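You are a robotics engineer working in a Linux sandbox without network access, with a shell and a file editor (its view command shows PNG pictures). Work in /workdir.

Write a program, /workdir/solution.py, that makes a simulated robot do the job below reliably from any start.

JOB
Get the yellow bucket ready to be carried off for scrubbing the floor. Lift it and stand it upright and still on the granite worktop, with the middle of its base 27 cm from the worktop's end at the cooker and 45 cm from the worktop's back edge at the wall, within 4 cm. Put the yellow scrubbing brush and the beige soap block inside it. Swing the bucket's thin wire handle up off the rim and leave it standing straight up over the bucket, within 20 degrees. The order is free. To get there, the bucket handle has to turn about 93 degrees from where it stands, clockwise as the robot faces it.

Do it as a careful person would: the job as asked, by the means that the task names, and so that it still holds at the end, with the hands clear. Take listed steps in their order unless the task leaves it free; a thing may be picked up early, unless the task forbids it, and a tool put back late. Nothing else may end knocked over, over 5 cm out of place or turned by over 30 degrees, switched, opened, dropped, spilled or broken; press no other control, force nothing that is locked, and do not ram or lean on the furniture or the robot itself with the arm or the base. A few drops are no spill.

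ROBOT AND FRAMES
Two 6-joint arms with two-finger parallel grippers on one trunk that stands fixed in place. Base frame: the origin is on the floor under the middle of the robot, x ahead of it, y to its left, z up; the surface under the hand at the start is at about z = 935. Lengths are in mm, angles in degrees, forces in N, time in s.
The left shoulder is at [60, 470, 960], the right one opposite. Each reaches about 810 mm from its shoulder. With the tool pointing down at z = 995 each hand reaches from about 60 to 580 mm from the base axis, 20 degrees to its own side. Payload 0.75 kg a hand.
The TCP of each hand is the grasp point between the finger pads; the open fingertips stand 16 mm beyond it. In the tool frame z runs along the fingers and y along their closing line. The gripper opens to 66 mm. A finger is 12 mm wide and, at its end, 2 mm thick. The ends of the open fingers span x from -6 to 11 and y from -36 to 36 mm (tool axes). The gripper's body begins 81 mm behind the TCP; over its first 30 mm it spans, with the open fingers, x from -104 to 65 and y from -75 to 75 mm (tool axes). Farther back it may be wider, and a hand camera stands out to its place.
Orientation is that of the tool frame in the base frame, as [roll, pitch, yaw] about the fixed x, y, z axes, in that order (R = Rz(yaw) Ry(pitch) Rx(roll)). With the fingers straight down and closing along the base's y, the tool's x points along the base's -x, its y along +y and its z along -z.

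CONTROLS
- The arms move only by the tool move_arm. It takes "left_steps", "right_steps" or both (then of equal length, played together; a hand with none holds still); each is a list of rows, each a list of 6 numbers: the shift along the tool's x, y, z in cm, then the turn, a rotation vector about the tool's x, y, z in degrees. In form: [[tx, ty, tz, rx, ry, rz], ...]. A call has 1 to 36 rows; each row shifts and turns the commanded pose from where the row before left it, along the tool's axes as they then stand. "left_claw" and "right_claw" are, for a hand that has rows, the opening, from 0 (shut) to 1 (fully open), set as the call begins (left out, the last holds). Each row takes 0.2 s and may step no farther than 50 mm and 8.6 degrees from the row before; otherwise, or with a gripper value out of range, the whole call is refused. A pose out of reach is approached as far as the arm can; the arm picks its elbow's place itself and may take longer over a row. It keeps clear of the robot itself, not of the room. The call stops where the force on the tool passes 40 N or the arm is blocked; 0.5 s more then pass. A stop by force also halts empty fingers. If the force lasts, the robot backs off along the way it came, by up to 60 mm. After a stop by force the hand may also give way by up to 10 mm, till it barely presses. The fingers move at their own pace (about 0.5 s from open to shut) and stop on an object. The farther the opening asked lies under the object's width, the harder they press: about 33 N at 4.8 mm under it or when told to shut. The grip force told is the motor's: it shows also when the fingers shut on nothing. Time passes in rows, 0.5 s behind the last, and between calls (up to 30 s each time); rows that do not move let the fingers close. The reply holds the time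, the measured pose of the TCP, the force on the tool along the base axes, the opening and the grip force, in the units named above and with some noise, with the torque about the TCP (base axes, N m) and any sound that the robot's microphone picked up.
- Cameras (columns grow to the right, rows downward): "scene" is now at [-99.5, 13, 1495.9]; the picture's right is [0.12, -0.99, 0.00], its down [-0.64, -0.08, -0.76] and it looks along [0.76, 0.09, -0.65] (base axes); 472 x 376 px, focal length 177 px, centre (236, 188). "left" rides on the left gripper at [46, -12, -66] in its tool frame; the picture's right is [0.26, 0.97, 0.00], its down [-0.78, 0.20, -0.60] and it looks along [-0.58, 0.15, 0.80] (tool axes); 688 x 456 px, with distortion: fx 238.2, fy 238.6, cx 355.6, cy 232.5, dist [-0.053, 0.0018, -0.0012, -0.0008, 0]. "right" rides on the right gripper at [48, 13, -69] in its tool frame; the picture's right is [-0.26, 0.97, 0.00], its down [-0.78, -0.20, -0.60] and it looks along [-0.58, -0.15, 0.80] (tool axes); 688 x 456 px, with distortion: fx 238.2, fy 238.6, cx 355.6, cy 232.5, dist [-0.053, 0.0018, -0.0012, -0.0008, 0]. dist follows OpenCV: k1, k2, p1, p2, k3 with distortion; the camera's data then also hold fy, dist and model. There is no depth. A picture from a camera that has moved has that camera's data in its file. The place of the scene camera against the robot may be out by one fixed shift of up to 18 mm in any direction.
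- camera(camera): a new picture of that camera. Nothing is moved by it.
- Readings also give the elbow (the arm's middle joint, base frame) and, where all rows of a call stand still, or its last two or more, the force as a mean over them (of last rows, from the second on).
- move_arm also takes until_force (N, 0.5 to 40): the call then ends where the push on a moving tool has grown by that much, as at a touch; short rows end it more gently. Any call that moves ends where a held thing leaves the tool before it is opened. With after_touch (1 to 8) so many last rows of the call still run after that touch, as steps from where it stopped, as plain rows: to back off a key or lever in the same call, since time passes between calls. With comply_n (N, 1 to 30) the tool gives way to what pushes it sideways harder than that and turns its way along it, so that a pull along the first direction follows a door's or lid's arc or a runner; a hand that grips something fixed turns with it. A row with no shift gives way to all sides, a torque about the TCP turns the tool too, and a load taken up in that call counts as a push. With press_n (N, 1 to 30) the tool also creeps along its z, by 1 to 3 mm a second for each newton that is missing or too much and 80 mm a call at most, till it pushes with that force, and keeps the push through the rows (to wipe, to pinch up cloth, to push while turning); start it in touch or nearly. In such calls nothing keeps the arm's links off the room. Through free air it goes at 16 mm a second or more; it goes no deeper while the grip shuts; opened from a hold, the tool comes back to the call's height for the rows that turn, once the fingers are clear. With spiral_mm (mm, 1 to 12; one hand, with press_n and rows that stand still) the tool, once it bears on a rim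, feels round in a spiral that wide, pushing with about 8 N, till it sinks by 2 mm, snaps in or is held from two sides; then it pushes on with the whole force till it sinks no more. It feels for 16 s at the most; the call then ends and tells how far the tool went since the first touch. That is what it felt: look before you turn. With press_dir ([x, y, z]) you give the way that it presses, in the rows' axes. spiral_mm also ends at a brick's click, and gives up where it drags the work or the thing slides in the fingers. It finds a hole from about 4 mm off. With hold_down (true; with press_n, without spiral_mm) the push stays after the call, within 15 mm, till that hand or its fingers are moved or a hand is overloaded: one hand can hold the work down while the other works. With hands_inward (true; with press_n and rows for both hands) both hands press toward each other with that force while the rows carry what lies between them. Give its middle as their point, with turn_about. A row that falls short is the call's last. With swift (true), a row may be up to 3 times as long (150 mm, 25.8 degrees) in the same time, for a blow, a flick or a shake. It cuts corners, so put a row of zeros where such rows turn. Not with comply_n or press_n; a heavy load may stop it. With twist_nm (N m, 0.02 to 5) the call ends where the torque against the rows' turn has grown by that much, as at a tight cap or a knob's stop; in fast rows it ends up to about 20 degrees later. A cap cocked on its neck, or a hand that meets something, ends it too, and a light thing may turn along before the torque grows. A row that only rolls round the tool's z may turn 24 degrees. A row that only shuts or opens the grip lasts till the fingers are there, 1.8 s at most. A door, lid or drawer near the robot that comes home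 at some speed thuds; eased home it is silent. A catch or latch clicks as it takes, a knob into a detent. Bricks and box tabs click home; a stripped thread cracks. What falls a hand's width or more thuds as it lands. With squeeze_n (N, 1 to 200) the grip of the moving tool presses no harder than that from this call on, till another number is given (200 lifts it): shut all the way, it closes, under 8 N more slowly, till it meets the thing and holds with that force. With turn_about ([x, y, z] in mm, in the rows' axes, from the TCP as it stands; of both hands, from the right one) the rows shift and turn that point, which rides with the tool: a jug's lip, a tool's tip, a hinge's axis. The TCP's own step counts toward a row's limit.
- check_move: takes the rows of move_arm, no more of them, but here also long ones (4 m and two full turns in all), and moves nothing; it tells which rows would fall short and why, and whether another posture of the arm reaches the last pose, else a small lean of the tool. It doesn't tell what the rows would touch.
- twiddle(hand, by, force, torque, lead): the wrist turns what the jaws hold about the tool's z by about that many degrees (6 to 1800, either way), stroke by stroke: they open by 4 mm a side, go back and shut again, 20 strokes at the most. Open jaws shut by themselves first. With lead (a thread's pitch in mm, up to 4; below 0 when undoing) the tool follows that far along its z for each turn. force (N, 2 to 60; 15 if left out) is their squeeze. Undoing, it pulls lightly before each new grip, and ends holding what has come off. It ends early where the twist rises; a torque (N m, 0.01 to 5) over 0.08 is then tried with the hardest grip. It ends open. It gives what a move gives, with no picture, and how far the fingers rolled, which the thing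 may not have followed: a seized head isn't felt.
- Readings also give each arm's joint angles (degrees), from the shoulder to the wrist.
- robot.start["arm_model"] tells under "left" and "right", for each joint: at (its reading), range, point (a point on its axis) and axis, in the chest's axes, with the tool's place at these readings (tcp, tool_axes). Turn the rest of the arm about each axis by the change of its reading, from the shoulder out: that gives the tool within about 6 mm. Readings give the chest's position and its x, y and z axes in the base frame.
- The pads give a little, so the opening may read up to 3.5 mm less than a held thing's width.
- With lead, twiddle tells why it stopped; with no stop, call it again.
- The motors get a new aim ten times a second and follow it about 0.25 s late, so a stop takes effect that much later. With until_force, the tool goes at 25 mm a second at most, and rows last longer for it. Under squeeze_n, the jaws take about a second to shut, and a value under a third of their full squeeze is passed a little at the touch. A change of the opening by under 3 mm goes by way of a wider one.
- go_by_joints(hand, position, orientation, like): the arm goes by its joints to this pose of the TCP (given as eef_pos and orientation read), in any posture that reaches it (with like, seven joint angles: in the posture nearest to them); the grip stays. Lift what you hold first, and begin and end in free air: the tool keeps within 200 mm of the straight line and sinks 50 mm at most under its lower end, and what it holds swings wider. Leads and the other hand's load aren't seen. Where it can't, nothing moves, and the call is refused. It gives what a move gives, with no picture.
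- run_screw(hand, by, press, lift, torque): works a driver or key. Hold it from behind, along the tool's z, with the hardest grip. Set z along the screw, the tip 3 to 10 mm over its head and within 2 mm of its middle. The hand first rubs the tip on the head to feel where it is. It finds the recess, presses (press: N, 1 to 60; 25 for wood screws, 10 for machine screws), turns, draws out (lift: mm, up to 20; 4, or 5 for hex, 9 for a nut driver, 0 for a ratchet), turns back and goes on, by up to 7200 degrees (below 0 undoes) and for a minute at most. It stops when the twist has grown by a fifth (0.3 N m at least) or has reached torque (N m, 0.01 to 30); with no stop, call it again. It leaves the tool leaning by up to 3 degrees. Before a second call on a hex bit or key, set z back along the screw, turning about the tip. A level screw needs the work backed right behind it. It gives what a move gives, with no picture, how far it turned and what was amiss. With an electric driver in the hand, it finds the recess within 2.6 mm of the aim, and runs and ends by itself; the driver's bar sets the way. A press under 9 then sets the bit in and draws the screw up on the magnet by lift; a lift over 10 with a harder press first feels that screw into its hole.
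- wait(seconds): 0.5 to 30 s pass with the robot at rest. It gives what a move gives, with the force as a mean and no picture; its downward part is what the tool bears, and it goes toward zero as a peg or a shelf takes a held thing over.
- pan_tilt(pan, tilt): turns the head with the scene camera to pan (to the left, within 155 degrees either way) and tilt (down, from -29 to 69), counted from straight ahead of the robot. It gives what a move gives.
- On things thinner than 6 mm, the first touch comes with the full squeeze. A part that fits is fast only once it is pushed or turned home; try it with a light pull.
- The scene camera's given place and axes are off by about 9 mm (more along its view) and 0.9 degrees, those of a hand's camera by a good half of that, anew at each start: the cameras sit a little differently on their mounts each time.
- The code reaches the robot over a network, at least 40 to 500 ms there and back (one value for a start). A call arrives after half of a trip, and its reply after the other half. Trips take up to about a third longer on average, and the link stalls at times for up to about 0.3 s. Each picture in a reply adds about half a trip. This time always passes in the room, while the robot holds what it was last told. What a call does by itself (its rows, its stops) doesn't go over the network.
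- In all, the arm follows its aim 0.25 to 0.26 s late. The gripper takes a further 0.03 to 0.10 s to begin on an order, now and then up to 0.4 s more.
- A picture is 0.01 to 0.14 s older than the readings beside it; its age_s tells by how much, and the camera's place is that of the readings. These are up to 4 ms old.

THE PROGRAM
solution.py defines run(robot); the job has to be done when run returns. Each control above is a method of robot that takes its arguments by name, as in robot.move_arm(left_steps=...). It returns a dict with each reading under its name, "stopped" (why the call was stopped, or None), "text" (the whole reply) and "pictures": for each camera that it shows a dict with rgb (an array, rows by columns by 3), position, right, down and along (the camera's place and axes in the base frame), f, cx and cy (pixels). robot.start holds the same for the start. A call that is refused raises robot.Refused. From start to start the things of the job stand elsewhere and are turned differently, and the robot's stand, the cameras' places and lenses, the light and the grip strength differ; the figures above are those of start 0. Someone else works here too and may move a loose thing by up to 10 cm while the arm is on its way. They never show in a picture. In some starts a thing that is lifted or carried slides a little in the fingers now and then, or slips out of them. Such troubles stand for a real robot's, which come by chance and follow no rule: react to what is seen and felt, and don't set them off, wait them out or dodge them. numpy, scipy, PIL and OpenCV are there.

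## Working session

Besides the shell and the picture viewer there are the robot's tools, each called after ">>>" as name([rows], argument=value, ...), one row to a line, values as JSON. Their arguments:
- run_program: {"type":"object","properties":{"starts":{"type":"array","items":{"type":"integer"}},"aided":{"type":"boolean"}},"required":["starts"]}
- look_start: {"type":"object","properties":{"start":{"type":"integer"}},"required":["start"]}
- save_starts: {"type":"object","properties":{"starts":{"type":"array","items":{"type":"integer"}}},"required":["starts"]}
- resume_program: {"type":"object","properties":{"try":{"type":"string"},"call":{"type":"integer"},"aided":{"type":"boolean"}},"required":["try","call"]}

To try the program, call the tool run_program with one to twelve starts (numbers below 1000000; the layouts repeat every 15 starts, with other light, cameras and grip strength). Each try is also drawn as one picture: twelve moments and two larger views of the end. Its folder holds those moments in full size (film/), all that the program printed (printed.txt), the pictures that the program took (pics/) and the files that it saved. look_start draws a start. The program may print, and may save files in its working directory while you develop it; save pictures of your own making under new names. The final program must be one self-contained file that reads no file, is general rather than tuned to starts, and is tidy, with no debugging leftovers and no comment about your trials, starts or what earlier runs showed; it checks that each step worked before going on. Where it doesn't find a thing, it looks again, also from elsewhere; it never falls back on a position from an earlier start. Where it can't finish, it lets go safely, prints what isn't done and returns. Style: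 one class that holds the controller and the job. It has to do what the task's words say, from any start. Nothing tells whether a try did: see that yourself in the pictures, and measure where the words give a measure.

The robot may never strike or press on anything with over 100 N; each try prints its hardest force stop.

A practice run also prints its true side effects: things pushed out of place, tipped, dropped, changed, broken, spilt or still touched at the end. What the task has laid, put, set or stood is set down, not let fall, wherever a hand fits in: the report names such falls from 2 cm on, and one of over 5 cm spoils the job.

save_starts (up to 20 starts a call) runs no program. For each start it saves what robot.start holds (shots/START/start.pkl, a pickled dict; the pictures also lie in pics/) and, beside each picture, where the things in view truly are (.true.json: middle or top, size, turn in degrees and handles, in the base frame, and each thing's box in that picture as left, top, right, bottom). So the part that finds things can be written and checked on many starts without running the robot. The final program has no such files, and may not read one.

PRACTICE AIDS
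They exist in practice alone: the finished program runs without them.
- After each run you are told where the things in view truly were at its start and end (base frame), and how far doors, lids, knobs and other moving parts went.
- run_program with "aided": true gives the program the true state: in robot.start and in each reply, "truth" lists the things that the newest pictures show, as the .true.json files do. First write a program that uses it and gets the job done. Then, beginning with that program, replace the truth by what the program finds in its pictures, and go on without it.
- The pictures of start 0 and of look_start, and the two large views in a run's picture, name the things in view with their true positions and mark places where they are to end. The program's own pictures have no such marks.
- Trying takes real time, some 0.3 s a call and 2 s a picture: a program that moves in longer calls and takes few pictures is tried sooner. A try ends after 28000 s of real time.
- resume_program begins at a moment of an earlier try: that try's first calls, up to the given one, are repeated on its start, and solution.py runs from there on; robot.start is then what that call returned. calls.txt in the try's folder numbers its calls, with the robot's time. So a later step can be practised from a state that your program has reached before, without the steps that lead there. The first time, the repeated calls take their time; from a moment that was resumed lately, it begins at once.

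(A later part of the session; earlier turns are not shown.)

```bash
cd /workdir; ls; ls runs | tail -20; cmp dev/main.py solution.py && echo same; wc -l solution.py
```

```text
__pycache__
dev
pics
runs
shots
solution.py
start0
038_start4521
038_start4522
039_start7001
039_start7018
039_start7035
039_start7052
039_start7069
039_start7086
039_start7103
039_start7120
039_start7137
039_start7154
040_start9001
040_start9002
040_start9003
040_start9005
040_start9007
040_start9012
040_start9013
040_start9014
same
1349 solution.py
```

```bash
cd /workdir; cat runs/040_start9001/printed.txt; cat dev/off.py; cat dev/o1.py; ls runs/040_start9001/pics | head -100
```

```text
Trying again: the bucket is not where it was
Trying again: the bucket is not where it was
Trying again: the bucket is not where it was
Trying again: the bucket is not where it was
Trying again: the bucket is not where it was
Trying again: the bucket is not where it was
Trying again: the bucket is not where it was
The bucket stands ready.
exec(open('dv2.py').read())
def pic(d,n,cam):
    j=json.load(open(f'{d}/pics/{n:03d}_{cam}.json')); j['rgb']=np.array(Image.open(f'{d}/pics/{n:03d}_{cam}.png').convert('RGB')); return j
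S0=pickle.load(open('../shots/0/start.pkl','rb'))
class Replay:
    """Feeds a run's saved pictures to the job; the hand's pose is derived from its camera's."""
    def __init__(s,d):
        s.d=d; s.start=dict(S0); s.job=BucketJob(s); s.rel={}
        for h in SHOULDER:
            v=view_of(pic(d,0,h),True); p,r=s.job.pose(h); s.rel[h]=((v.eye-p)@r, r.T@v.axes)
    def camera(s,camera): return {'pictures':{camera:s.p}}
    def look(s,n,cam,w=66.0):
        s.p=pic(s.d,n,cam)
        if cam in SHOULDER:
            v=view_of(s.p,True); r=v.axes@s.rel[cam][1].T
            s.job.reading={**s.job.reading,cam+'_eef_pos':v.eye-r@s.rel[cam][0],cam+'_orientation':Rotation.from_matrix(r).as_euler('xyz',degrees=True),cam+'_gripper_width':w}
        return s.job.look(cam)
exec(open('off.py').read())
R=Replay('/workdir/runs/039_start7052'); j=R.job
R.look(1,'scene'); R.look(2,'left'); j.take_in(R.look(3,'scene'))
for n in (43,44,47,49,51,54,67,68,72,73): R.look(n,'left')
j.take_in(R.look(70,'scene')); print(j.brush.x, {k:(len(v),np.median(v,0)) for k,v in j.granite.items()}, j.mount['left'])
ims=[]
for n in (76,78,109):
    v=R.look(n,'left'); sc=j.score(v,j.brush)
    f=fit_outline(v,sc,lambda x:as_seen(v,j.brush.parts,x),j.brush.x,j.brush.spread,(40,20,10,5,3)); print(n,f.x,f.quality)
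    if n==76: j.brush.x=f.x
    a=overlay(v,as_seen(v,j.brush.parts,f.x),sc)[:260,220:500]; b=np.dstack([((sc+1)*127).astype(np.uint8)]*3)[:260,220:500]; ims.append(np.vstack([a,b]))
    if n==78:
        for p in ((100,350),(100,325),(100,390),(60,410),(180,340),(200,340),(100,440),(230,340),(100,290)): print(p,[round(float(getattr(v,k)[p]),2) for k in ('light','red','blue','warmth')])
Image.fromarray(np.hstack(ims)).save('m.png')
000_left.json
000_left.png
000_right.json
000_right.png
000_scene.json
000_scene.png
001_scene.json
001_scene.png
002_left.json
002_left.png
003_scene.json
003_scene.png
006_right.json
006_right.png
008_right.json
008_right.png
013_scene.json
013_scene.png
016_right.json
016_right.png
021_scene.json
021_scene.png
024_right.json
024_right.png
027_right.json
027_right.png
033_scene.json
033_scene.png
035_right.json
035_right.png
041_scene.json
041_scene.png
044_right.json
044_right.png
049_scene.json
049_scene.png
051_right.json
051_right.png
057_scene.json
057_scene.png
059_right.json
059_right.png
065_scene.json
065_scene.png
069_right.json
069_right.png
074_right.json
074_right.png
087_scene.json
087_scene.png
089_right.json
089_right.png
093_right.json
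093_right.png
104_scene.json
104_scene.png
106_left.json
106_left.png
107_left.json
107_left.png
110_left.json
110_left.png
112_left.json
112_left.png
114_left.json
114_left.png
116_left.json
116_left.png
121_scene.json
121_scene.png
130_left.json
130_left.png
131_left.json
131_left.png
133_scene.json
133_scene.png
135_left.json
135_left.png
136_left.json
136_left.png
138_left.json
138_left.png
141_left.json
141_left.png
143_left.json
143_left.png
145_left.json
145_left.png
150_scene.json
150_scene.png
159_left.json
159_left.png
160_left.json
160_left.png
162_scene.json
162_scene.png
164_left.json
164_left.png
167_left.json
167_left.png
```

```bash
cd /workdir; sed -n 1,460p dev/main.py
```

```text
"""Puts the soap and the brush in the bucket, raises its handle and stands it at its place on the worktop.

The empty bucket is first carried by its rim to where the left hand can reach its floor, with the handle
turned towards that hand. It is loaded there, the handle is swung up, and it is carried to its place by it.
A step that does not work out raises RuntimeError; the job then looks again and goes on from what it sees.

Lengths are in mm and angles in degrees. A pose is a position and a matrix of tool axes. A thing's x holds the
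middle of its base, its turn, and the unread tilt of the hand whose camera saw it.
"""
import contextlib
import itertools
import math
from types import SimpleNamespace

import cv2
import numpy as np
from scipy.spatial.transform import Rotation

UP = np.array([0.0, 0.0, 1.0])
SHOULDER = {"left": np.array([60.0, 470.0, 960.0]), "right": np.array([60.0, -470.0, 960.0])}
UPPER_ARM, FOREARM, HAND, ELBOW_KINK = 305.9, 300.0, 199.7, 11.31
LEAST_ANGLES = np.array([-170.0, -60.0, 28.0, -100.0, 12.0, -165.0])
MOST_ANGLES = np.array([170.0, 170.0, 165.0, 100.0, 119.0, 165.0])
FINGERTIP, AJAR, FULLY_OPEN = 16.0, 36.0, 66.0

TABLE, WORKTOP_DEPTH, WORKTOP_THICKNESS = 949.0, 615.0, 30.0
FROM_END, FROM_BACK, PLACE_TOLERANCE = 270.0, 450.0, 40.0

FLOOR, PIVOT, RIM = 3.0, 196.0, 212.0
HANDLE_RADIUS, GRIP_RADIUS = 117.0, 7.0
HANDLE_AT_REST, HANDLE_HOOKED, HANDLE_PINCHED = 93.0, 58.0, 45.0
AROUND = np.arange(0.0, 360.0, 3.0)
LIFT, DROOP, SPRING_BACK = 35.0, 8.0, 8.0
GENTLY, FIRMLY = 4.0, 200.0
HEAD_TURNS = [(0.0, 40.0), (18.0, 45.0), (-15.0, 35.0), (5.0, 30.0)]
MOST_STEPS, MOST_BLIND_STEPS = 24, 4


# Geometry

def unit(v):
    return np.asarray(v, float) / np.linalg.norm(v)


def way_to(azimuth):
    return np.array([math.cos(math.radians(azimuth)), math.sin(math.radians(azimuth)), 0.0])


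def azimuth_of(v):
    return math.degrees(math.atan2(v[1], v[0]))


def apart(a, b):
    return math.hypot(a[0] - b[0], a[1] - b[1])


def at_height(place, height):
    return np.array([place[0], place[1], height])


def wrap(angle, period=360.0):
    return (angle + period / 2) % period - period / 2


def rot_y(angle):
    c, s = math.cos(math.radians(angle)), math.sin(math.radians(angle))
    return np.array([[c, 0.0, s], [0.0, 1.0, 0.0], [-s, 0.0, c]])


def rot_z(angle):
    c, s = math.cos(math.radians(angle)), math.sin(math.radians(angle))
    return np.array([[c, -s, 0.0], [s, c, 0.0], [0.0, 0.0, 1.0]])


def rot_vector(degrees):
    return cv2.Rodrigues(np.radians(np.asarray(degrees, float)))[0]


def turn_of(matrix):
    return Rotation.from_matrix(matrix).as_rotvec(degrees=True)


def tool(heading, lean, sideways=0.0):
    """Tool axes with the fingers down, leaning towards a heading and to its left, and closing across it."""
    return rot_vector(way_to(heading) * sideways) @ rot_z(heading) @ rot_y(180.0 - lean)


def tool_from(fingers, closing):
    z = unit(fingers)
    y = unit(closing - z * (z @ closing))
    return np.column_stack([np.cross(y, z), y, z])


def backed(pose, distance):
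    return pose[0] - distance * pose[1][:, 2], pose[1]


def raised(pose, height):
    return pose[0] + height * UP, pose[1]


def carried(pose, centre, shift, turn):
    """Where a pose gets to along with a thing that is shifted, and turned about its centre."""
    return centre + shift + rot_z(turn) @ (pose[0] - centre), rot_z(turn) @ pose[1]


def between(start, way, step, turn):
    """The poses along straight lines from start through way, at most step mm and turn degrees apart."""
    poses, (p0, r0) = [], start
    for p1, r1 in way:
        swing = turn_of(r0.T @ r1)
        count = max(1, math.ceil(max(np.linalg.norm(p1 - p0) / step, np.linalg.norm(swing) / turn)))
        poses += [(p0 + (p1 - p0) * k / count, r0 @ rot_vector(swing * k / count)) for k in range(1, count + 1)]
        p0, r0 = p1, r1
    return poses


# The arm

def joints_for(hand, position, axes):
    """Waist, shoulder, elbow, forearm roll, wrist pitch and spin; the arm is stretched for a pose out of reach."""
    x, y, z = position - HAND * axes[:, 2] - SHOULDER[hand]
    span = min(max(math.sqrt(x * x + y * y + z * z), 50.0), UPPER_ARM + FOREARM - 0.01)
    waist = math.degrees(math.atan2(y, x))
    line = math.atan2(math.hypot(x, y), z)
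    upper = math.degrees(line - math.acos((UPPER_ARM ** 2 + span ** 2 - FOREARM ** 2) / (2 * UPPER_ARM * span)))
    fore = math.degrees(line + math.acos((FOREARM ** 2 + span ** 2 - UPPER_ARM ** 2) / (2 * FOREARM * span)))
    m = (rot_z(waist) @ rot_y(fore)).T @ axes
    wrist = [math.atan2(m[1, 2], m[0, 2]), math.acos(max(-1.0, min(1.0, m[2, 2]))), math.atan2(m[2, 1], -m[2, 0])]
    return np.array([waist, upper - ELBOW_KINK, fore - upper + ELBOW_KINK, *np.degrees(wrist)])


def pose_for(hand, q):
    upper, fore = rot_z(q[0]) @ rot_y(q[1] + ELBOW_KINK), rot_z(q[0]) @ rot_y(q[1] + q[2])
    axes = fore @ rot_z(q[3]) @ rot_y(q[4]) @ rot_z(q[5])
    return SHOULDER[hand] + UPPER_ARM * upper[:, 2] + FOREARM * fore[:, 2] + HAND * axes[:, 2], axes


def ease(hand, *poses):
    """How far, in degrees, a run of poses keeps from the joints' limits, the stretched arm and the straight wrist."""
    least, spin = 99.0, None
    for pose in poses:
        q = joints_for(hand, *pose)
        if spin is not None and abs(q[5] - spin) > 180.0:
            return -99.0
        spin = q[5]
        least = min(least, (q - LEAST_ANGLES).min(), (MOST_ANGLES - q).min())
    return least


def detours(hand, pose):
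    """Joint angles by way of which the arm may leave or near a pose: above it, nearer, folded up or swung aside."""
    q = joints_for(hand, *pose)
    inward = -way_to(q[0])
    shifts = (110.0 * UP, 240.0 * UP + 50.0 * inward, 20.0 * UP + 170.0 * inward, -110.0 * pose[1][:, 2])
    shifted = [(pose[0] + shift, pose[1]) for shift in shifts]
    postures = ((5.0, 45.0, 0.0, 85.0), (-35.0, 115.0, 0.0, 80.0), (-35.0, 85.0, 0.0, 85.0))
    aside = q - [np.clip(q[0], -14.0, 14.0), 16.0, 0.0, 0.0, 0.0, 0.0]
    return ([joints_for(hand, *other) for other in shifted if ease(hand, other) > -2.0]
            + [np.r_[q[0], posture, q[5]] for posture in postures] + [aside])


def hand_points(opening):
    """Points on the hand's outer edges in tool axes: fingers, body, camera and sensor block."""
    w = opening / 2
    chains = [[(6, w, 16), (25, w + 25, -45), (25, w + 42, -81), (30, 50, -115), (25, 25, -200)],
              [(-4, w, 16), (-22, w + 25, -45), (-22, w + 42, -81), (-30, 50, -115), (-25, 25, -200)],
              [(63, 0, -76), (63, 25, -76), (63, 25, -111), (30, 25, -150)],
              [(-30, 21, -81), (-104, 21, -88), (-104, 21, -135), (-30, 21, -150)]]
    half = np.vstack([np.linspace(a, b, 5) for chain in chains for a, b in zip(chain, chain[1:])])
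    return np.vstack([half, half * [1, -1, 1]])


def arm_points(hand, pose, points):
    """Points given in tool axes, and the forearm's underside, in the base frame."""
    q = joints_for(hand, *pose)
    forearm = rot_z(q[0]) @ rot_y(q[1] + q[2])
    underside = np.linspace((24.0, 0.0, 0.0), (32.0, 0.0, -200.0), 12) @ forearm.T - HAND * pose[1][:, 2]
    return np.vstack([points @ pose[1].T, underside]) + pose[0]


# Shapes of the things, as convex parts standing on z = 0

def ring(radius, height, count=48):
    angle = np.arange(count) * 2 * np.pi / count
    return np.column_stack([radius * np.cos(angle), radius * np.sin(angle), np.full(count, float(height))])


def prism(half_outline, low, high, bevel):
    """A plate, mirrored about the x axis, with its top and bottom edges bevelled."""
    full = np.vstack([half_outline, np.array(half_outline) * [1, -1]])
    small = full * (1.0 - bevel / np.abs(full).max(0))
    levels = ((small, low), (full, low + bevel), (full, high - bevel), (small, high))
    return np.vstack([np.insert(points, 2, z, axis=1) for points, z in levels])


def block_parts(length, width, height):
    x, y = length / 2, width / 2
    return [prism([(-x, y - 2.5), (-x + 2.5, y), (x - 2.5, y), (x, y - 2.5)], 0.0, height, 2.5)]


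def brush_parts():
    """The plate and the loop to hold it by; the nose points along x."""
    edge = [(-80.5, 15), (-76.5, 21.5), (-70.5, 23.5), (41, 31.2), (57, 25.5), (78, 8), (81.5, 3)]
    ball = np.vstack([ring(math.cos(a), math.sin(a), 8) for a in np.radians([-75, -35, 0, 35, 75])])
    oval = ball[:, [0, 2, 1]] * [8, 13, 8]
    loop = [oval + [x, 0, z] for x, z in ((58.5, 35), (47.5, 66), (36, 76), (-53.5, 76), (-64, 68), (-63.5, 35))]
    return [prism(edge, 24.6, 37.4, 2.8)] + [np.vstack(pair) for pair in zip(loop, loop[1:])]


def bristle_ends():
    return np.array([(-76, 22, 0), (-76, -22, 0), (41, 30, 0), (41, -30, 0), (76, 0, 0)], float)


def bucket_parts():
    """Wall and lip; the spout points along -x and the handle rests along +x."""
    spout = 6.8 * np.exp(-((np.arange(96) * 3.75 - 180.0) / 12.0) ** 2)
    lip = [ring(radius + spout, height, 96) for radius, height in ((108.4, 204.3), (108.4, 210), (106.4, 212))]
    return [np.vstack([ring(77.4, 0), ring(80.4, 4), ring(105, 205)]), np.vstack(lip)]


def grip_parts(angle):
    """The handle's white grip, on a bucket as above, with the handle at an angle from upright."""
    rings = np.vstack([ring(radius, end, 16) for radius, end in ((5.5, -30), (7, -28.5), (7, 28.5), (5.5, 30))])
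    return [(rings[:, [0, 2, 1]] + HANDLE_RADIUS * UP) @ rot_y(angle).T + PIVOT * UP]


def finger_parts(opening, whole=False):
    """The two fingers in tool axes: their pointed halves, or with whole also their backs."""
    def section(x0, x1, y0, y1, z):
        return np.array([[x, opening / 2 + y, z] for x in (x0, x1) for y in (y0, y1)], float)

    parts = [np.vstack([section(-3.4, 6.8, 0.3, 1.2, 16), section(-21.6, 18.9, 4.8, 23.3, -40)])]
    if whole:
        back = [section(-22, 23, 4, 27, -38), section(-26, 30, 4, 34, -46), section(-26, 30, 4, 42, -60)]
        parts.append(np.vstack(back))
    return parts + [part * [1, -1, 1] for part in parts]


def gap_in_bucket(centre, points):
    """How far points that are meant to be in or over the bucket keep from its wall and rim."""
    x, y, z = (points - centre[:3]).T
    return np.maximum(75.6 + 0.127 * np.minimum(z, RIM) - np.hypot(x, y), z - RIM).min()


def rim_pose(centre, side, lean, flip, cant, droop=0.0):
    """Pinching the rim at an azimuth, the fingers leaning along the wall and canted out of it, more so for a droop."""
    wall = rot_z(side) @ rot_y(7.0 + cant + droop)
    fingers = wall @ [0.0, math.sin(math.radians(lean)), -math.cos(math.radians(lean))]
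    point = centre[:3] + (RIM - 4.0) * UP + 104.5 * way_to(side) + 14.0 * fingers
    return point, tool_from(fingers, flip * wall[:, 0])


def handle_pose(bucket, style, angle, depth=24.0, below=0.0):
    """The jaws round the handle's grip, which lies depth from their tips and below their middle.

    The style is how far the fingers point aside, and which of them is the upper one."""
    (skew, flip), side = style, rot_z(bucket[3])
    grip = bucket[:3] + PIVOT * UP + HANDLE_RADIUS * side @ rot_y(angle)[:, 2]
    frame = side @ rot_y(np.interp(angle, [0.0, 45.0, 72.0], [80.0, 65.0, 50.0])) @ rot_vector([skew, 0.0, 0.0])
    fingers, upper = -frame[:, 2], -frame[:, 0]
    return grip + (depth - FINGERTIP) * fingers + below * upper, tool_from(fingers, flip * upper)


def hook_poses(bucket, style):
    """The lower finger gets under the resting handle's grip and lifts it clear of the rim."""
    on_pad = FULLY_OPEN / 2 - GRIP_RADIUS
    lifting = [handle_pose(bucket, style, angle, max(52.0 - angle / 1.8, 11.0), on_pad)
               for angle in np.linspace(HANDLE_AT_REST, HANDLE_HOOKED, 6)]
    return [handle_pose(bucket, style, HANDLE_AT_REST, 0.0, on_pad - 13.0)] + lifting


def arc_poses(bucket, style):
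    """The jaws go with the handle's grip from where it leans towards them to where it stands."""
    shares = np.linspace(0.0, 1.0, 7)
    return [handle_pose(bucket, style, HANDLE_PINCHED * (1.0 - share), 21.0, -2.0 * share) for share in shares]


def parting_poses(pose, side):
    """Jaws that are ajar leave the standing handle's grip, and then sink and dip towards the side that they came from.

    A handle that has fallen onto the lower finger would jam there in a straight pull; this way it slides off."""
    place, axes = backed(pose, 30.0)
    return (place, axes), (place + 60.0 * way_to(side) - 44.0 * UP, rot_vector(-15.0 * way_to(side + 90.0)) @ axes)


# Pictures

def view_of(picture, by_hand):
    u, _, vt = np.linalg.svd(np.column_stack([picture["right"], picture["down"], picture["along"]]))
    rgb, eye = np.asarray(picture["rgb"], np.float32), np.array(picture["position"], float)
    return SimpleNamespace(
        rgb=rgb, by_hand=by_hand, eye=eye, tcp=eye, axes=u @ vt, free=np.ones(rgb.shape[:2], np.float32),
        focal=np.array([picture["f"], picture.get("fy", picture["f"])]),
        centre=np.array([picture["cx"], picture["cy"]]), dist=np.array(picture.get("dist", np.zeros(5)), float))


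def project(view, points):
    local = (np.asarray(points, float) - view.eye) @ view.axes
    depth = np.maximum(local[..., 2], 0.4 * np.linalg.norm(local[..., :2], axis=-1) + 1e-6)
    x, y = local[..., 0] / depth, local[..., 1] / depth
    k1, k2, p1, p2, k3 = view.dist
    r2 = x * x + y * y
    radial = 1 + r2 * (k1 + r2 * (k2 + r2 * k3))
    bent = [x * radial + 2 * p1 * x * y + p2 * (r2 + 2 * x * x), y * radial + p1 * (r2 + 2 * y * y) + 2 * p2 * x * y]
    return np.stack(bent, -1) * view.focal + view.centre


def sample(image, pixels):
    """The image's values at a grid of pixels; 0 beyond its borders."""
    columns, rows = (np.ascontiguousarray(pixels[..., axis], np.float32) for axis in (0, 1))
    return cv2.remap(image, columns, rows, cv2.INTER_LINEAR)


def covered(view, parts, margin):
    """The pixels that convex parts in front of the camera cover, widened by a margin."""
    mask = np.zeros(view.free.shape, np.uint8)
    for part in parts:
        sight = part - view.eye
        if np.any(sight @ view.axes[:, 2] > 0.37 * np.linalg.norm(sight, axis=1)):
            cv2.fillConvexPoly(mask, cv2.convexHull(project(view, part).round().astype(np.int32)), 1)
    return cv2.dilate(mask, np.ones((2 * margin + 1,) * 2))


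def as_seen(view, parts, x):
    """Parts set at x[:3] and turned by x[3], as they look to a camera whose hand is tilted by x[4:6] unread."""
    turn, tilt = rot_z(x[3]), rot_vector([x[4], x[5], 0.0])
    return [(part @ turn.T + x[:3] - view.tcp) @ tilt + view.tcp for part in parts]


def granite_samples(view):
    x, y = np.meshgrid(np.arange(360.0, 680.0, 8), np.arange(-150.0, 560.0, 8))
    pixels = project(view, np.dstack([x, y, np.full_like(x, TABLE)]))
    colours = sample(cv2.GaussianBlur(view.rgb, (0, 0), 1.5), pixels).reshape(-1, 3)
    red, green, blue = colours.T
    return colours[(green > 60) & (blue > 0.6 * green) & (blue < 0.95 * green) & (red < 1.3 * green)]


def tint(view, granite):
    """Adds each pixel's brightness, redness and blueness, all 1 on the granite, and its warmth, 0 there."""
    rgb = cv2.GaussianBlur(view.rgb, (0, 0), 0.6) / np.float32(granite) + 0.03
    view.light, view.red, view.blue = rgb[..., 1], rgb[..., 0] / rgb[..., 1], rgb[..., 2] / rgb[..., 1]
    view.warmth = view.light * (1.0 - view.blue) + 0.15 * (np.minimum(view.light, 1.0) - 1.0)


def all_of(*margins):
    """A score for each pixel: +1 where all margins are well above 0, -1 where one is well below."""
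    return np.clip(np.minimum.reduce(margins), -1.0, 1.0)


def yellow_score(view):
    """Seen from near by, shaded granite next to a yellow thing is yellowish too; so more is asked in the shade."""
    most_blue = 0.56 - 0.35 * view.by_hand * np.maximum(1.0 - view.light, 0.0)
    yellow = np.maximum((most_blue - view.blue) / 0.15, (view.warmth - 0.4) / 0.12)
    return all_of(yellow, (1.30 - 0.12 * view.blue - view.red) / 0.04, (view.light - 0.33) / 0.12)


def beige_score(view):
    return all_of((view.warmth - 0.12) / 0.06, (0.54 - view.warmth) / 0.06, (1.22 - view.red) / 0.04)


def granite_score(view):
    light, red, blue = (cv2.GaussianBlur(image, (0, 0), 0.7) for image in (view.light, view.red, view.blue))
    return all_of((0.06 - np.abs(red - 1.0)) / 0.03, (0.16 - np.abs(blue - 0.98)) / 0.08, (light - 0.4) / 0.15)


def white_score(view):
    return all_of((view.blue - 0.65) / 0.15, (view.light - 0.4) / 0.15)


def finger_score(view):
    return all_of((0.45 - cv2.medianBlur(view.light * np.maximum(view.red, 1.0), 3)) / 0.2)


def outline(parts, eye, count):
    """Points on the silhouette of convex parts seen from eye: the two corners each lies between, and its share."""
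    corners = np.vstack(parts) - eye
    along = unit((corners / np.linalg.norm(corners, axis=1)[:, None]).mean(0))
    local = corners @ tool_from(along, np.cross(along, [0.31, 0.77, 0.56]))
    flat = local[:, :2] / np.maximum(local[:, 2:], 1.0)
    firsts = np.cumsum([0] + [len(part) for part in parts])
    hulls = [a + cv2.convexHull(flat[a:b].astype(np.float32), returnPoints=False).ravel()
             for a, b in zip(firsts, firsts[1:])]
    sight = local / np.linalg.norm(local, axis=1)[:, None]
    runs = [np.r_[0, np.cumsum(np.linalg.norm(sight[np.roll(h, -1)] - sight[h], axis=1))] for h in hulls]
    gap = sum(run[-1] for run in runs) / count
    found = []
    for hull, run in zip(hulls, runs):
        at = np.interp(np.arange(gap / 2, run[-1], gap), run, np.arange(len(run)))
        a, b, share = hull[at.astype(int)], np.roll(hull, -1)[at.astype(int)], at % 1.0
        point = local[a] + (local[b] - local[a]) * share[:, None]
        point = point[:, :2] / np.maximum(point[:, 2:], 1.0)
        free = np.ones(len(a), bool)
        for other in hulls:
            if other is not hull:
                edge, to = flat[np.roll(other, -1)] - flat[other], point[:, None] - flat[other]
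                free &= (edge[:, 0] * to[..., 1] - edge[:, 1] * to[..., 0]).min(1) < 0
        found.append((a[free], b[free], share[free]))
    return [np.concatenate(column) for column in zip(*found)]


def find_edges(score, pixels, normals, reach, band):
    """Along each normal, the offset at which the score steps from +1 to -1 (else nan), and whether it is in view."""
    steps = np.arange(-reach - band, reach + band + 1.0)
    profile = sample(score, pixels[:, None] + normals[:, None] * steps[:, None])
    total = np.cumsum(np.insert(profile, 0, 0.0, axis=1), axis=1)
    at = np.arange(band, len(steps) - band)
    inside, outside = (total[:, at] - total[:, at - band]) / band, (total[:, at + 1 + band] - total[:, at + 1]) / band
    strength, is_edge = inside - outside, (inside > 0.35) & (outside < -0.35)
    best = np.argmax(strength * is_edge - 0.4 * np.abs(steps[at]) / reach, axis=1)
    row, inner = np.arange(len(pixels)), np.clip(best, 1, len(at) - 2)
    low, mid, high = strength[row, inner - 1], strength[row, inner], strength[row, inner + 1]
    offset = steps[at][inner] + np.clip((high - low) / np.maximum(2 * (2 * mid - low - high), 1e-3), -1, 1)
    seen = (np.abs(profile[:, reach:reach + 2 * band + 1]) > 0.02).mean(1) > 0.8
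    return np.where(is_edge[row, best], offset, np.nan), seen


def match_outline(view, score, parts, reach, count=300):
    a, b, share = outline(parts, view.eye, count)
    corners = np.vstack(parts)
    edge = corners[b] - corners[a]
    points = corners[a] + edge * share[:, None]
    pixels = project(view, points)
    along = project(view, points + 0.2 * edge / np.linalg.norm(edge, axis=1)[:, None]) - pixels
    normals = along[:, ::-1] * [1, -1] / np.maximum(np.linalg.norm(along, axis=1), 1e-9)[:, None]
    offset, seen = find_edges(score, pixels, normals, reach, 4 if view.by_hand else 2)
    return SimpleNamespace(a=a, b=b, share=share, pixels=pixels, normals=normals, offset=offset, seen=seen)


def fit_outline(view, score, parts_at, guess, spread, reaches):
    """Fits the numbers x of a model so that the silhouette of parts_at(x) lies on the score's edges.

    The quality is the share of the outline in view that then matches, and less if little is in view."""
    guess, spread = np.array(guess, float), np.asarray(spread, float)
    x = guess.copy()
    grain = max(1.0, 0.9 * view.focal[0] / np.linalg.norm(np.vstack(parts_at(x)).mean(0) - view.eye))
    for reach in reaches:
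        m = match_outline(view, score, parts_at(x), reach)
        ok = ~np.isnan(m.offset)
        if ok.sum() < 8:
            return SimpleNamespace(x=x, quality=0.0)
        aim = (m.pixels[ok] * m.normals[ok]).sum(1) + m.offset[ok]

        def misses(values):
            corners = np.vstack(parts_at(values))
            a, b = corners[m.a[ok]], corners[m.b[ok]]
            return (project(view, a + (b - a) * m.share[ok, None]) * m.normals[ok]).sum(1) - aim

        miss = misses(x)
        slopes = np.column_stack([(misses(x + 0.05 * d) - miss) / 0.05 for d in np.eye(len(x))])
        change = np.zeros(len(x))
        for scale in np.maximum(np.array([0.8, 0.5, 0.3, 0.25]) * reach, grain):
            weight = 30.0 / max(ok.sum(), 30) / (scale ** 2 + (miss + slopes @ change) ** 2)
            normal = (slopes.T * weight) @ slopes + np.diag(spread ** -2.0)
            change = -np.linalg.solve(normal, slopes.T @ (weight * miss) + (x - guess) / spread ** 2)
        x = x + change
    m = match_outline(view, score, parts_at(x), 4)
    close = np.abs(m.offset) < 1.5 + grain
    matched = np.sum(1.0 - np.abs(m.offset[close]) / grain / 10.0)
    return SimpleNamespace(x=x, quality=matched / max((m.seen | close).sum(), 50))
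```

```bash
cd /workdir; sed -n 460,900p dev/main.py
```

```text
    return SimpleNamespace(x=x, quality=matched / max((m.seen | close).sum(), 50))


def likely_places(view, score, parts, yaws, low, high, count):
    """The places and turns, within a box on the worktop, where the parts would cover most of the score."""
    random, points = np.random.default_rng(0), []
    sizes = np.array([np.prod(np.sort(np.ptp(part, axis=0))[1:]) for part in parts])
    for part, share in zip(parts, sizes / sizes.sum()):
        a, b = part[random.integers(len(part), size=(2, math.ceil(60 * share)))]
        points.append(0.9 * (a + (b - a) * random.random((len(a), 1)) ** 3) + 0.1 * part.mean(0))
    grid = np.stack(np.meshgrid(np.arange(low[0], high[0], 10.0), np.arange(low[1], high[1], 10.0), [TABLE]), -1)
    grid, points = grid.reshape(-1, 3), np.vstack(points)
    cover = np.array([sample(score, project(view, grid[:, None] + points @ rot_z(yaw).T)).mean(1) for yaw in yaws])
    places = []
    while len(places) < count and cover.max() > 0.1:
        turn, spot = np.unravel_index(np.argmax(cover), cover.shape)
        places.append(np.array([*grid[spot], yaws[turn], 0.0, 0.0]))
        cover[np.ix_(np.abs(wrap(yaws - yaws[turn])) < 40.0, np.linalg.norm(grid - grid[spot], axis=1) < 50.0)] = 0.0
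    return places


def sharpest_fall(view, image, grid, width):
    """In a grid of points whose columns cross an edge: by how much the image falls there, and in which column."""
    pixels = project(view, grid)
    seen = sample(view.free, pixels)
    profile = (sample(image, pixels) * seen).sum(0) / np.maximum(seen.sum(0), 4.0)
    fall = np.convolve(profile, np.r_[-np.ones(width), 0.0, np.ones(width)] / width, "valid")
    return fall.max(), width + np.argmax(fall)


def granite_edge(view, axis, places, along, height):
    """Going through places on one base axis, where the granite ends; judged over a stretch along the other axis."""
    x, y = np.meshgrid(places, along)[::1 - 2 * axis]
    fall, column = sharpest_fall(view, granite_score(view), np.dstack([x, y, np.full_like(x, height)]), 20)
    if fall < 0.6:
        raise RuntimeError("an edge of the worktop is not to be seen")
    return places[column]


def worktop_corner(view):
    """Where the worktop's front edge meets its end at the cooker.

    The front is found by colour, and then more exactly by the line, which may look askew, of the shade under it."""
    underside = TABLE - WORKTOP_THICKNESS
    front = granite_edge(view, 0, np.arange(520.0, 150.0, -2.0), np.arange(0.0, 520.0, 8.0), underside)
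    end = granite_edge(view, 1, np.arange(0.0, -400.0, -2.0), front + np.arange(30.0, 500.0, 8.0), TABLE) - 3.0
    x, aside = np.meshgrid(front + np.arange(50.0, -50.0, -1.0), np.arange(-240.0, 400.0, 4.0))
    grids = [np.dstack([x + skew * aside, end + FROM_END + aside, np.full_like(x, underside)])
             for skew in np.linspace(-0.04, 0.04, 17)]
    _, column = max(sharpest_fall(view, np.log(view.light), grid, 12) for grid in grids)
    return np.array([x[0, column] - 1.0, end, TABLE])


def floor_colours(view, x):
    """The logarithms of redness and brightness just over a bucket's floor; nan where that is hidden."""
    spots = np.array([ring(radius, 35.0) for radius in range(20, 70, 5)])
    points, mouth = as_seen(view, [spots, RIM * UP], np.r_[x[:3], 0.0, x[4:]])
    at_rim = points + (view.eye - points) * (mouth[2] - points[..., 2:]) / (view.eye[2] - points[..., 2:])
    pixels = project(view, points)
    seen = (np.linalg.norm(at_rim - mouth, axis=2) < 95.0) & (sample(view.free, pixels) > 0.9)
    colours = sample(cv2.GaussianBlur(np.log(np.dstack([view.red, view.light])), (0, 0), 1.5), pixels)
    return np.where(seen[..., None], colours, np.nan)


def floor_differs(before, after):
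    """Whether something has come to lie on the floor between two looks, whatever their exposure."""
    change = (after - before)[~np.isnan(after - before)].reshape(-1, 2)
    return len(change) > 0 and np.max(change.std(0) / [0.015, 0.06]) > 1.0


def handle_votes(view, x):
    """For each azimuth of AROUND, how well a handle resting there explains what shows against the bucket's wall."""
    heights = np.arange(152.0, 201.0, 1.5)
    points = np.array(as_seen(view, [ring(114.0, z, len(AROUND)) for z in heights], np.r_[x[:3], 0.0, x[4:]]))
    pixels = project(view, points)
    pale = sample(view.blue, pixels)
    wall = np.median(pale[heights < 172], axis=0)
    above = pale[heights > 174] - wall
    sight = view.eye - points[-1]
    facing = (ring(1.0, 0.0, len(AROUND)) * sight).sum(1) / np.linalg.norm(sight[:, :2], axis=1)
    seen = (facing > 0.55) & (sample(view.free, pixels).min(0) > 0.9) & (wall < 0.55)
    wire, grip = seen * all_of((above.max(0) - 0.07) / 0.05), seen * all_of((above.sum(0) - 5.5) / 1.5)
    off = np.abs(wrap(AROUND[:, None] - AROUND))
    return (off < 91.0) @ wire + (off < 14.0) @ grip


def handle_stands(view, earlier, x):
    """Whether a streak, where an upright handle has its grip, has grown brighter than what lies beside it.

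    Earlier is the brightness of pictures with the handle down; shadows, being broad, do not count."""
    axis = np.linspace((0.0, -28.0, HANDLE_RADIUS), (0.0, 28.0, HANDLE_RADIUS), 11)
    grips = project(view, as_seen(view, [axis @ rot_y(angle).T + PIVOT * UP for angle in range(-14, 15, 2)], x))
    across = unit((grips[:, -1] - grips[:, 0]).mean(0))[::-1] * [5.0, -5.0]
    streaks = []
    for light in earlier:
        on, *beside = (sample(np.log(view.light / light), grips + side * across) for side in (0, -1, 1))
        streaks.append(np.clip(on - np.max(beside, axis=0), -0.3, 0.3).mean(1).max())
    return np.median(streaks) > 0.11


class BucketJob:
    """The controller of the arms and cameras, what it has learnt of the worktop, and the job's steps."""

    def __init__(self, robot):
        self.robot = robot
        self.reading = robot.start
        self.home = {hand: self.pose(hand) for hand in SHOULDER}
        self.meant, self.told = dict(self.home), dict(self.home)  # where each hand is to be, and its command
        self.sense = {hand: np.zeros(6) for hand in SHOULDER}  # which way each joint last turned
        self.trim = {hand: np.zeros(6) for hand in SHOULDER}
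        self.tilt = {hand: np.zeros(2) for hand in SHOULDER}
        self.load, self.held = [], None

        self.mount = {hand: SimpleNamespace(x=np.zeros(3), quality=0.0) for hand in SHOULDER}
        self.head_turns = itertools.cycle(HEAD_TURNS)
        self.head_shift, self.mismatch = np.zeros(3), np.zeros(3)
        self.granite, self.earlier, self.edges = {}, [], []
        self.front = self.goal = self.surveyed = None  # the worktop's edge, the goal and the bucket, seen by the head

        self.bucket = SimpleNamespace(
            name="bucket", parts=bucket_parts(), score=yellow_score, spread=[30, 30, 5, 5, 3, 3], x=None)
        self.soap = SimpleNamespace(
            name="soap", parts=block_parts(85.0, 55.0, 38.0), feet=[], score=beige_score, period=180.0,
            spread=[20, 20, 3, 20, 1.2, 1.2], grasp=27.0, width=55.0, sideways=0.8, berth=0.0, x=None, floor=None)
        self.brush = SimpleNamespace(
            name="brush", parts=brush_parts(), feet=[bristle_ends()], score=yellow_score, period=360.0,
            spread=[20, 20, 2, 20, 0.6, 0.6], grasp=76.0, width=27.0, sideways=0.15, berth=0.0, x=None, floor=None)
        self.outside = [self.soap, self.brush]
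        self.votes = np.zeros(len(AROUND))  # for the azimuth at which the handle rests
        self.handle_up, self.handle_missed = False, 0
        self.farthest, self.badly_placed = 600.0, False
        self.setbacks, self.random = 0, np.random.default_rng(0)
        self.blind_steps = 0  # since the last survey that succeeded

    # Moving the arms

    def pose(self, hand):
        axes = Rotation.from_euler("xyz", self.reading[hand + "_orientation"], degrees=True).as_matrix()
        return np.array(self.reading[hand + "_eef_pos"], float), axes

    def opening(self, hand):
        return self.reading[hand + "_gripper_width"]

    def lead(self, hand, pose, q):
        """The pose to command so that the soft, sticking joints come to rest at the given one."""
        reach = apart(backed(pose, 100.0)[0], SHOULDER[hand]) / 500.0 - 0.8
        sag = np.array([0.0, 0.8 + 2.1 * reach, -0.05 - 1.1 * reach, 0.0, 0.23, 0.0])
        friction = np.array([0.14, 0.92 + 0.7 * reach, 0.48, 0.12, 0.23, 0.2])
        return pose_for(hand, q - sag + friction * self.sense[hand] + self.trim[hand])

    def play(self, hand, aims, opening=None, **options):
        """Sends commanded poses as rows."""
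        rows, (p, r) = [], self.told[hand]
        for p1, r1 in between(self.told[hand], aims, 48.0, 8.3):
            rows.append([float(v) for v in (*(r.T @ (p1 - p) / 10.0), *turn_of(r.T @ r1))])
            p, r = p1, r1
        if opening is not None:
            options[hand + "_claw"] = float(min(opening / FULLY_OPEN, 1.0))
        self.told[hand] = (p, r)
        for first in range(0, len(rows), 36):
            self.reading = self.robot.move_arm(**{hand + "_steps": rows[first:first + 36]}, **options)
            if self.reading["stopped"]:
                self.meant[hand] = self.told[hand] = self.pose(hand)
                self.trim[hand][:] = 0.0
                raise RuntimeError(self.reading["stopped"])

    def move(self, hand, *way, step=30.0, turn=7.0, within=None, **options):
        """Goes through the poses in straight lines; with within, settles that near the last one."""
        poses = between(self.meant[hand], way, step, turn)
        if ease(hand, *poses) < min(ease(hand, self.meant[hand]) - 2.0, -6.0):
            raise RuntimeError(f"the {hand} hand cannot reach there")
        aims, extreme = [], joints_for(hand, *self.meant[hand])
        for pose in poses:
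            q = joints_for(hand, *pose)
            change = wrap(q - extreme)
            moved = (np.abs(change) > 0.15) | (change * self.sense[hand] > 0)
            self.sense[hand][moved] = np.sign(change[moved])
            extreme = np.where(moved, q, extreme)
            aims.append(self.lead(hand, pose, q))
        self.meant[hand] = way[-1]
        self.play(hand, aims, **options)
        if within:
            self.settle(hand, within)

    def settle(self, hand, within):
        pose = self.meant[hand]
        goal = joints_for(hand, *pose)
        for _ in range(3):
            if not within < np.linalg.norm(self.pose(hand)[0] - pose[0]) < 15.0:
                return
            short = wrap(goal - joints_for(hand, *self.pose(hand)))
            off = np.abs(short) > np.array([0.06, 0.08, 0.12, 0.3, 0.25, 0.6])
            gain = np.where(short * self.sense[hand] < 0.0, 0.2, 0.8)
            self.sense[hand][off] = np.sign(short[off])
            self.trim[hand] = np.clip(self.trim[hand] + gain * short * off, -2.0, 2.0)
            self.play(hand, [self.lead(hand, pose, goal)] * 2)

    def release(self, hand, opening):
        self.play(hand, [self.told[hand]] * 4, opening, squeeze_n=FIRMLY)

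    def pinch(self, hand, force=FIRMLY):
        """Shuts the fingers. Returns how far apart they stay."""
        self.play(hand, [self.told[hand]] * (4 if force == FIRMLY else 8), 0.0, squeeze_n=force)
        return self.opening(hand)

    def gaps(self, hand, poses, points, ignore=None):
        """For each pose, how far the forearm and points in tool axes keep from the worktop and the things on it."""
        cloud = np.array([arm_points(hand, pose, points) for pose in poses])
        height = cloud[..., 2] - TABLE
        gaps = [height]
        for thing in self.outside:
            if thing is not ignore and thing is not self.held and thing.x is not None:
                size = np.abs(np.vstack(thing.parts)).max(0)
                gaps.append((np.abs((cloud - at_height(thing.x, TABLE)) @ rot_z(thing.x[3])) - size).max(2))
        if self.bucket.x is not None:
            radius = np.linalg.norm(cloud[..., :2] - self.bucket.x[:2], axis=2)
            top = PIVOT + HANDLE_RADIUS + GRIP_RADIUS if self.handle_up else RIM
            gaps.append(np.maximum(radius - np.minimum(81.0 + 0.19 * height, 122.0), height - top))
        return np.min(gaps, axis=(0, 2))

    def travel(self, hand, pose, opening=None):
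        """Goes to a pose by the joints, along the shortest of some routes that keeps well clear of things.

        What the hand holds is kept over the worktop, away from its front edge."""
        if ease(hand, pose) < -6.0:
            raise RuntimeError(f"the {hand} hand cannot reach there")
        ends, points = (self.meant[hand], pose), np.vstack([hand_points(FULLY_OPEN), *self.load])
        room = self.gaps(hand, ends, points)
        stops = [[joints_for(hand, *end), *detours(hand, end)] for end in ends]
        nearest = min(self.front + 90.0, *(place[0] for place, _ in ends)) if self.load else -math.inf

        def leg(a, b):
            count = 2 + int(np.max(np.abs(b - a) / [3.0, 3.0, 3.5, 6.0, 6.0, 7.0]))
            poses = [pose_for(hand, q) for q in np.linspace(a, b, count)]
            places = np.array([place for place, _ in poses])
            wanted = np.min([gap + 0.15 * np.linalg.norm(places - end[0], axis=1) for gap, end in zip(room, ends)], 0)
            gaps = self.gaps(hand, poses, points)
            cost = count + 4.0 * max(np.max(np.minimum(wanted, 40.0) - gaps) - 3.0, 0.0)
            cost += 0.4 * max(nearest - places[:, 0].min(), 0.0)
            return SimpleNamespace(poses=poses[1:], cost=cost, gap=gaps.min())

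        firsts, lasts = [leg(stops[0][0], q) for q in stops[0]], [leg(q, stops[1][0]) for q in stops[1]]
        routes = [(first, leg(a, b), last) for a, first in zip(stops[0], firsts) for b, last in zip(stops[1], lasts)]
        route = min(routes, key=lambda legs: sum(part.cost for part in legs))
        if min(part.gap for part in route) < min(room.min() - 8.0, 10.0):
            raise RuntimeError(f"the {hand} hand has no clear way there")
        self.trim[hand][:] = 0.0
        self.move(hand, *[pose for part in route for pose in part.poses], step=45.0, turn=8.0, opening=opening)

    def back_off(self, hand, distance, rise=0.0):
        """Rises and draws the hand back along its fingers, as far as it can up to the distance."""
        for share in np.arange(1.0, 0.0, -0.1):
            risen = raised(self.meant[hand], rise * share)
            if ease(hand, risen, backed(risen, distance * share)) > -4.0:
                return self.move(hand, risen, backed(risen, distance * share), step=15.0)

    def go_home(self):
        for hand, pose in self.home.items():
            if np.linalg.norm(self.meant[hand][0] - pose[0]) > 5.0:
                self.travel(hand, pose)

    def levelled(self, hand, pose):
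        """The pose to be read when the hand truly has the given one, by the tilt that its camera has shown."""
        return pose[0], rot_vector([*-self.tilt[hand], 0.0]) @ pose[1]

    def ease(self, hand, *poses):
        return ease(hand, *[self.levelled(hand, pose) for pose in poses])

    def whim(self):
        """A random addition to a plan's cost. It grows while a step keeps failing, so that other ways are tried."""
        return 2.0 * max(self.setbacks - 1, 0) * self.random.random()

    # Looking

    def look(self, camera):
        """A new view, its colours scaled by the granite's and the hands masked."""
        view = view_of(self.robot.camera(camera=camera)["pictures"][camera], camera in SHOULDER)
        if not view.by_hand:
            view.eye = view.tcp = view.eye + self.head_shift
        samples = granite_samples(view)
        if len(samples) > max(len(self.granite.get(camera, [])), 250):
            self.granite[camera] = samples
        tint(view, np.median(self.granite.get(camera, self.granite["scene"]), axis=0))
        if view.by_hand:
            self.allow_for_hand(camera, view)
        else:
            points = np.vstack([hand_points(FULLY_OPEN), *self.load])
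            view.free -= covered(view, [points @ axes.T + position for position, axes in self.meant.values()], 3)
        return view

    def allow_for_hand(self, hand, view):
        """Finds the camera's true place on the hand from the fingers, and masks them and what they hold."""
        view.tcp, axes = self.pose(hand)
        opening = self.opening(hand)

        def on_hand(parts):
            return [part @ axes.T + view.tcp for part in parts]

        if self.mount[hand].quality < 0.55 and opening > 45.0 and not self.load:
            fit = fit_outline(view, finger_score(view), lambda x: on_hand([part - x for part in finger_parts(opening)]),
                              np.zeros(3), [6, 4, 6], (40, 24, 14, 8, 4))
            if fit.quality > max(self.mount[hand].quality, 0.35):
                self.mount[hand] = fit
        view.eye = view.eye + axes @ self.mount[hand].x
        dark = (view.light < 0.3) | (view.blue > 1.1) & (view.light < 0.8)
        fingers = cv2.dilate(covered(view, on_hand(finger_parts(opening, whole=True)), 12) & dark, np.ones((9, 9)))
        view.free = 1.0 - (fingers | covered(view, on_hand(self.load), 20)).astype(np.float32)

    def score(self, view, thing):
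        """Which pixels have a thing's colour; 0 where a hand or the bucket is in the way."""
        score = thing.score(view) * view.free
        if thing is not self.bucket:
            score *= 1 - covered(view, as_seen(view, self.bucket.parts, self.bucket.x), 2)
        return score

    def fit(self, view, thing, guesses, height_doubt=1.0):
        """The best fit of a thing's outline to a picture, starting from each guess, or None."""
        if view.by_hand:
            spread, reaches = thing.spread, (40, 20, 10, 5, 3)
        else:
            spread = [30, 30, height_doubt, thing.spread[3], 0.01, 0.01]
            reaches = (16, 10, 5, 3, 2) if thing is self.bucket else (5, 3, 2)
        score = self.score(view, thing)
        fits = [fit_outline(view, score, lambda x: as_seen(view, thing.parts, x), guess, spread, reaches)
                for guess in guesses]
        best = max(fits, key=lambda fit: fit.quality, default=None)
        enough = 0.38 if view.by_hand and thing is self.bucket else 0.45
        return best if best is not None and best.quality > enough else None

    def search(self, view, thing, low=(290.0, -300.0), high=(800.0, 650.0)):
        """Guesses at where a thing is, within a box on the worktop."""
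        if thing is self.bucket:
            yaws, count = np.array([self.handle_side()[0]]), 1
        else:
            yaws, count = np.arange(0.0, thing.period, 20.0), 5
        return likely_places(view, self.score(view, thing), thing.parts, yaws, low, high, count)

    def handle_side(self):
        """The azimuth at which the handle rests, and how far that may be off."""
        weights = np.exp((self.votes - self.votes.max()) / 1.5)
        side = azimuth_of(weights @ ring(1.0, 0.0, len(AROUND)))
        return side, math.sqrt(weights @ wrap(AROUND - side) ** 2 / weights.sum())

    def note_handle(self, view):
        if not self.handle_up:
            self.votes = 0.8 * self.votes + handle_votes(view, self.bucket.x)
        self.bucket.x[3] = self.handle_side()[0]

    def note_turn(self, turn):
        self.votes = np.roll(self.votes, round(turn / 3.0))

    def note_fall(self, view):
        """Notes that the handle lies on the rim again, on one side or the other."""
        side = self.handle_side()[0]
        self.handle_up, self.handle_missed = False, 0
        self.votes = np.maximum(self.votes, np.roll(self.votes, len(AROUND) // 2))
        self.note_handle(view)
        if abs(wrap(self.bucket.x[3] - side)) > 90.0:
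            self.bucket.parts = [part @ rot_z(180.0) for part in self.bucket.parts]

    def find_bucket(self, view, height_doubt=1.0):
        found = self.fit(view, self.bucket, self.search(view, self.bucket), height_doubt)
        if found is None:
            raise RuntimeError("the bucket is not to be seen")
        return found.x[:3]

    def gauge_head(self, view):
        """Corrects the height of the head's camera by how large the bucket looks."""
        shift = (TABLE - self.find_bucket(view, 25.0)[2]) * UP
        self.head_shift += shift
        view.eye = view.tcp = view.eye + shift

    def follow_bucket(self):
        """Looks from the head how far the bucket has moved, and moves what the hand knows of it along."""
        shift = at_height(self.find_bucket(self.look("scene")), TABLE) - self.surveyed
        self.surveyed = self.surveyed + shift
        self.bucket.x[:3] += shift
        return np.linalg.norm(shift)

    def survey(self):
        """Finds the bucket, its goal and the things outside it from the head, which turns if it misses something.

        The place of the head's camera is first corrected by where a hand's camera has seen the bucket."""
        if np.linalg.norm(self.mismatch) < 45.0:
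            self.head_shift += 0.6 * self.mismatch
        self.mismatch = np.zeros(3)
        for _ in HEAD_TURNS:
            try:
                return self.take_in(self.look("scene"))
            except RuntimeError as trouble:
                print("Looking again:", trouble)
                pan, tilt = next(self.head_turns)
                self.reading, self.earlier, self.edges = self.robot.pan_tilt(pan=pan, tilt=tilt), [], []
        raise RuntimeError("the head does not see enough of the worktop")

    def take_in(self, view):
        """Notes all that one picture from the head shows."""
        if not self.edges:
            self.gauge_head(view)
        self.surveyed = at_height(self.find_bucket(view), TABLE)
        self.bucket.x = np.r_[self.surveyed, self.handle_side()[0], 0.0, 0.0]
        if not self.handle_up:
            self.note_handle(view)
            self.earlier.append(view.light)
        elif self.handle_missed > 1 or self.earlier and not handle_stands(view, self.earlier, self.bucket.x):
            self.note_fall(view)
        view.free *= 1 - covered(view, as_seen(view, self.bucket.parts, self.bucket.x), 2)
        try:
            self.edges.append(worktop_corner(view) - self.head_shift)
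        except RuntimeError:
            if not self.edges:
                raise
        corner = np.median(self.edges, axis=0) + self.head_shift
        self.front, self.goal = corner[0], corner + [WORKTOP_DEPTH - FROM_BACK, FROM_END, 0.0]
        for thing in self.outside:
            if thing is not self.held:
                found = self.fit(view, thing, self.search(view, thing, corner + [10.0, 0.0, 0.0]))
                thing.x = found and found.x

    def look_closer(self, hand, thing, all_round=False):
        """Refits a thing from the hand's camera. Returns how far it is from where it was thought to be."""
        view, before = self.look(hand), thing.x
        guess = np.r_[before[:2], TABLE, before[3], self.tilt[hand]]
        if self.handle_up:
            view.free *= 1 - covered(view, as_seen(view, grip_parts(HANDLE_HOOKED), guess), 15)
        found = self.fit(view, thing, [guess])
        if all_round and (found is None or found.quality < 0.6):
            places = self.search(view, thing, before[:2] - 130.0, before[:2] + 130.0)
            other = self.fit(view, thing, [np.r_[place[:4], self.tilt[hand]] for place in places])
            if found is None or other is not None and other.quality > found.quality + 0.15:
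                found = other
        if found is None:
            raise RuntimeError(f"the {thing.name} is not where it was")
        thing.x, self.tilt[hand] = found.x, found.x[4:]
        if thing is self.bucket:
            self.note_handle(view)
            thing.x[2] += 0.3 * (TABLE - thing.x[2])
            self.mismatch = at_height(thing.x, TABLE) - self.surveyed
            return apart(before, found.x)
        return apart(before, found.x) + 0.5 * abs(wrap(before[3] - found.x[3], 180.0))
```

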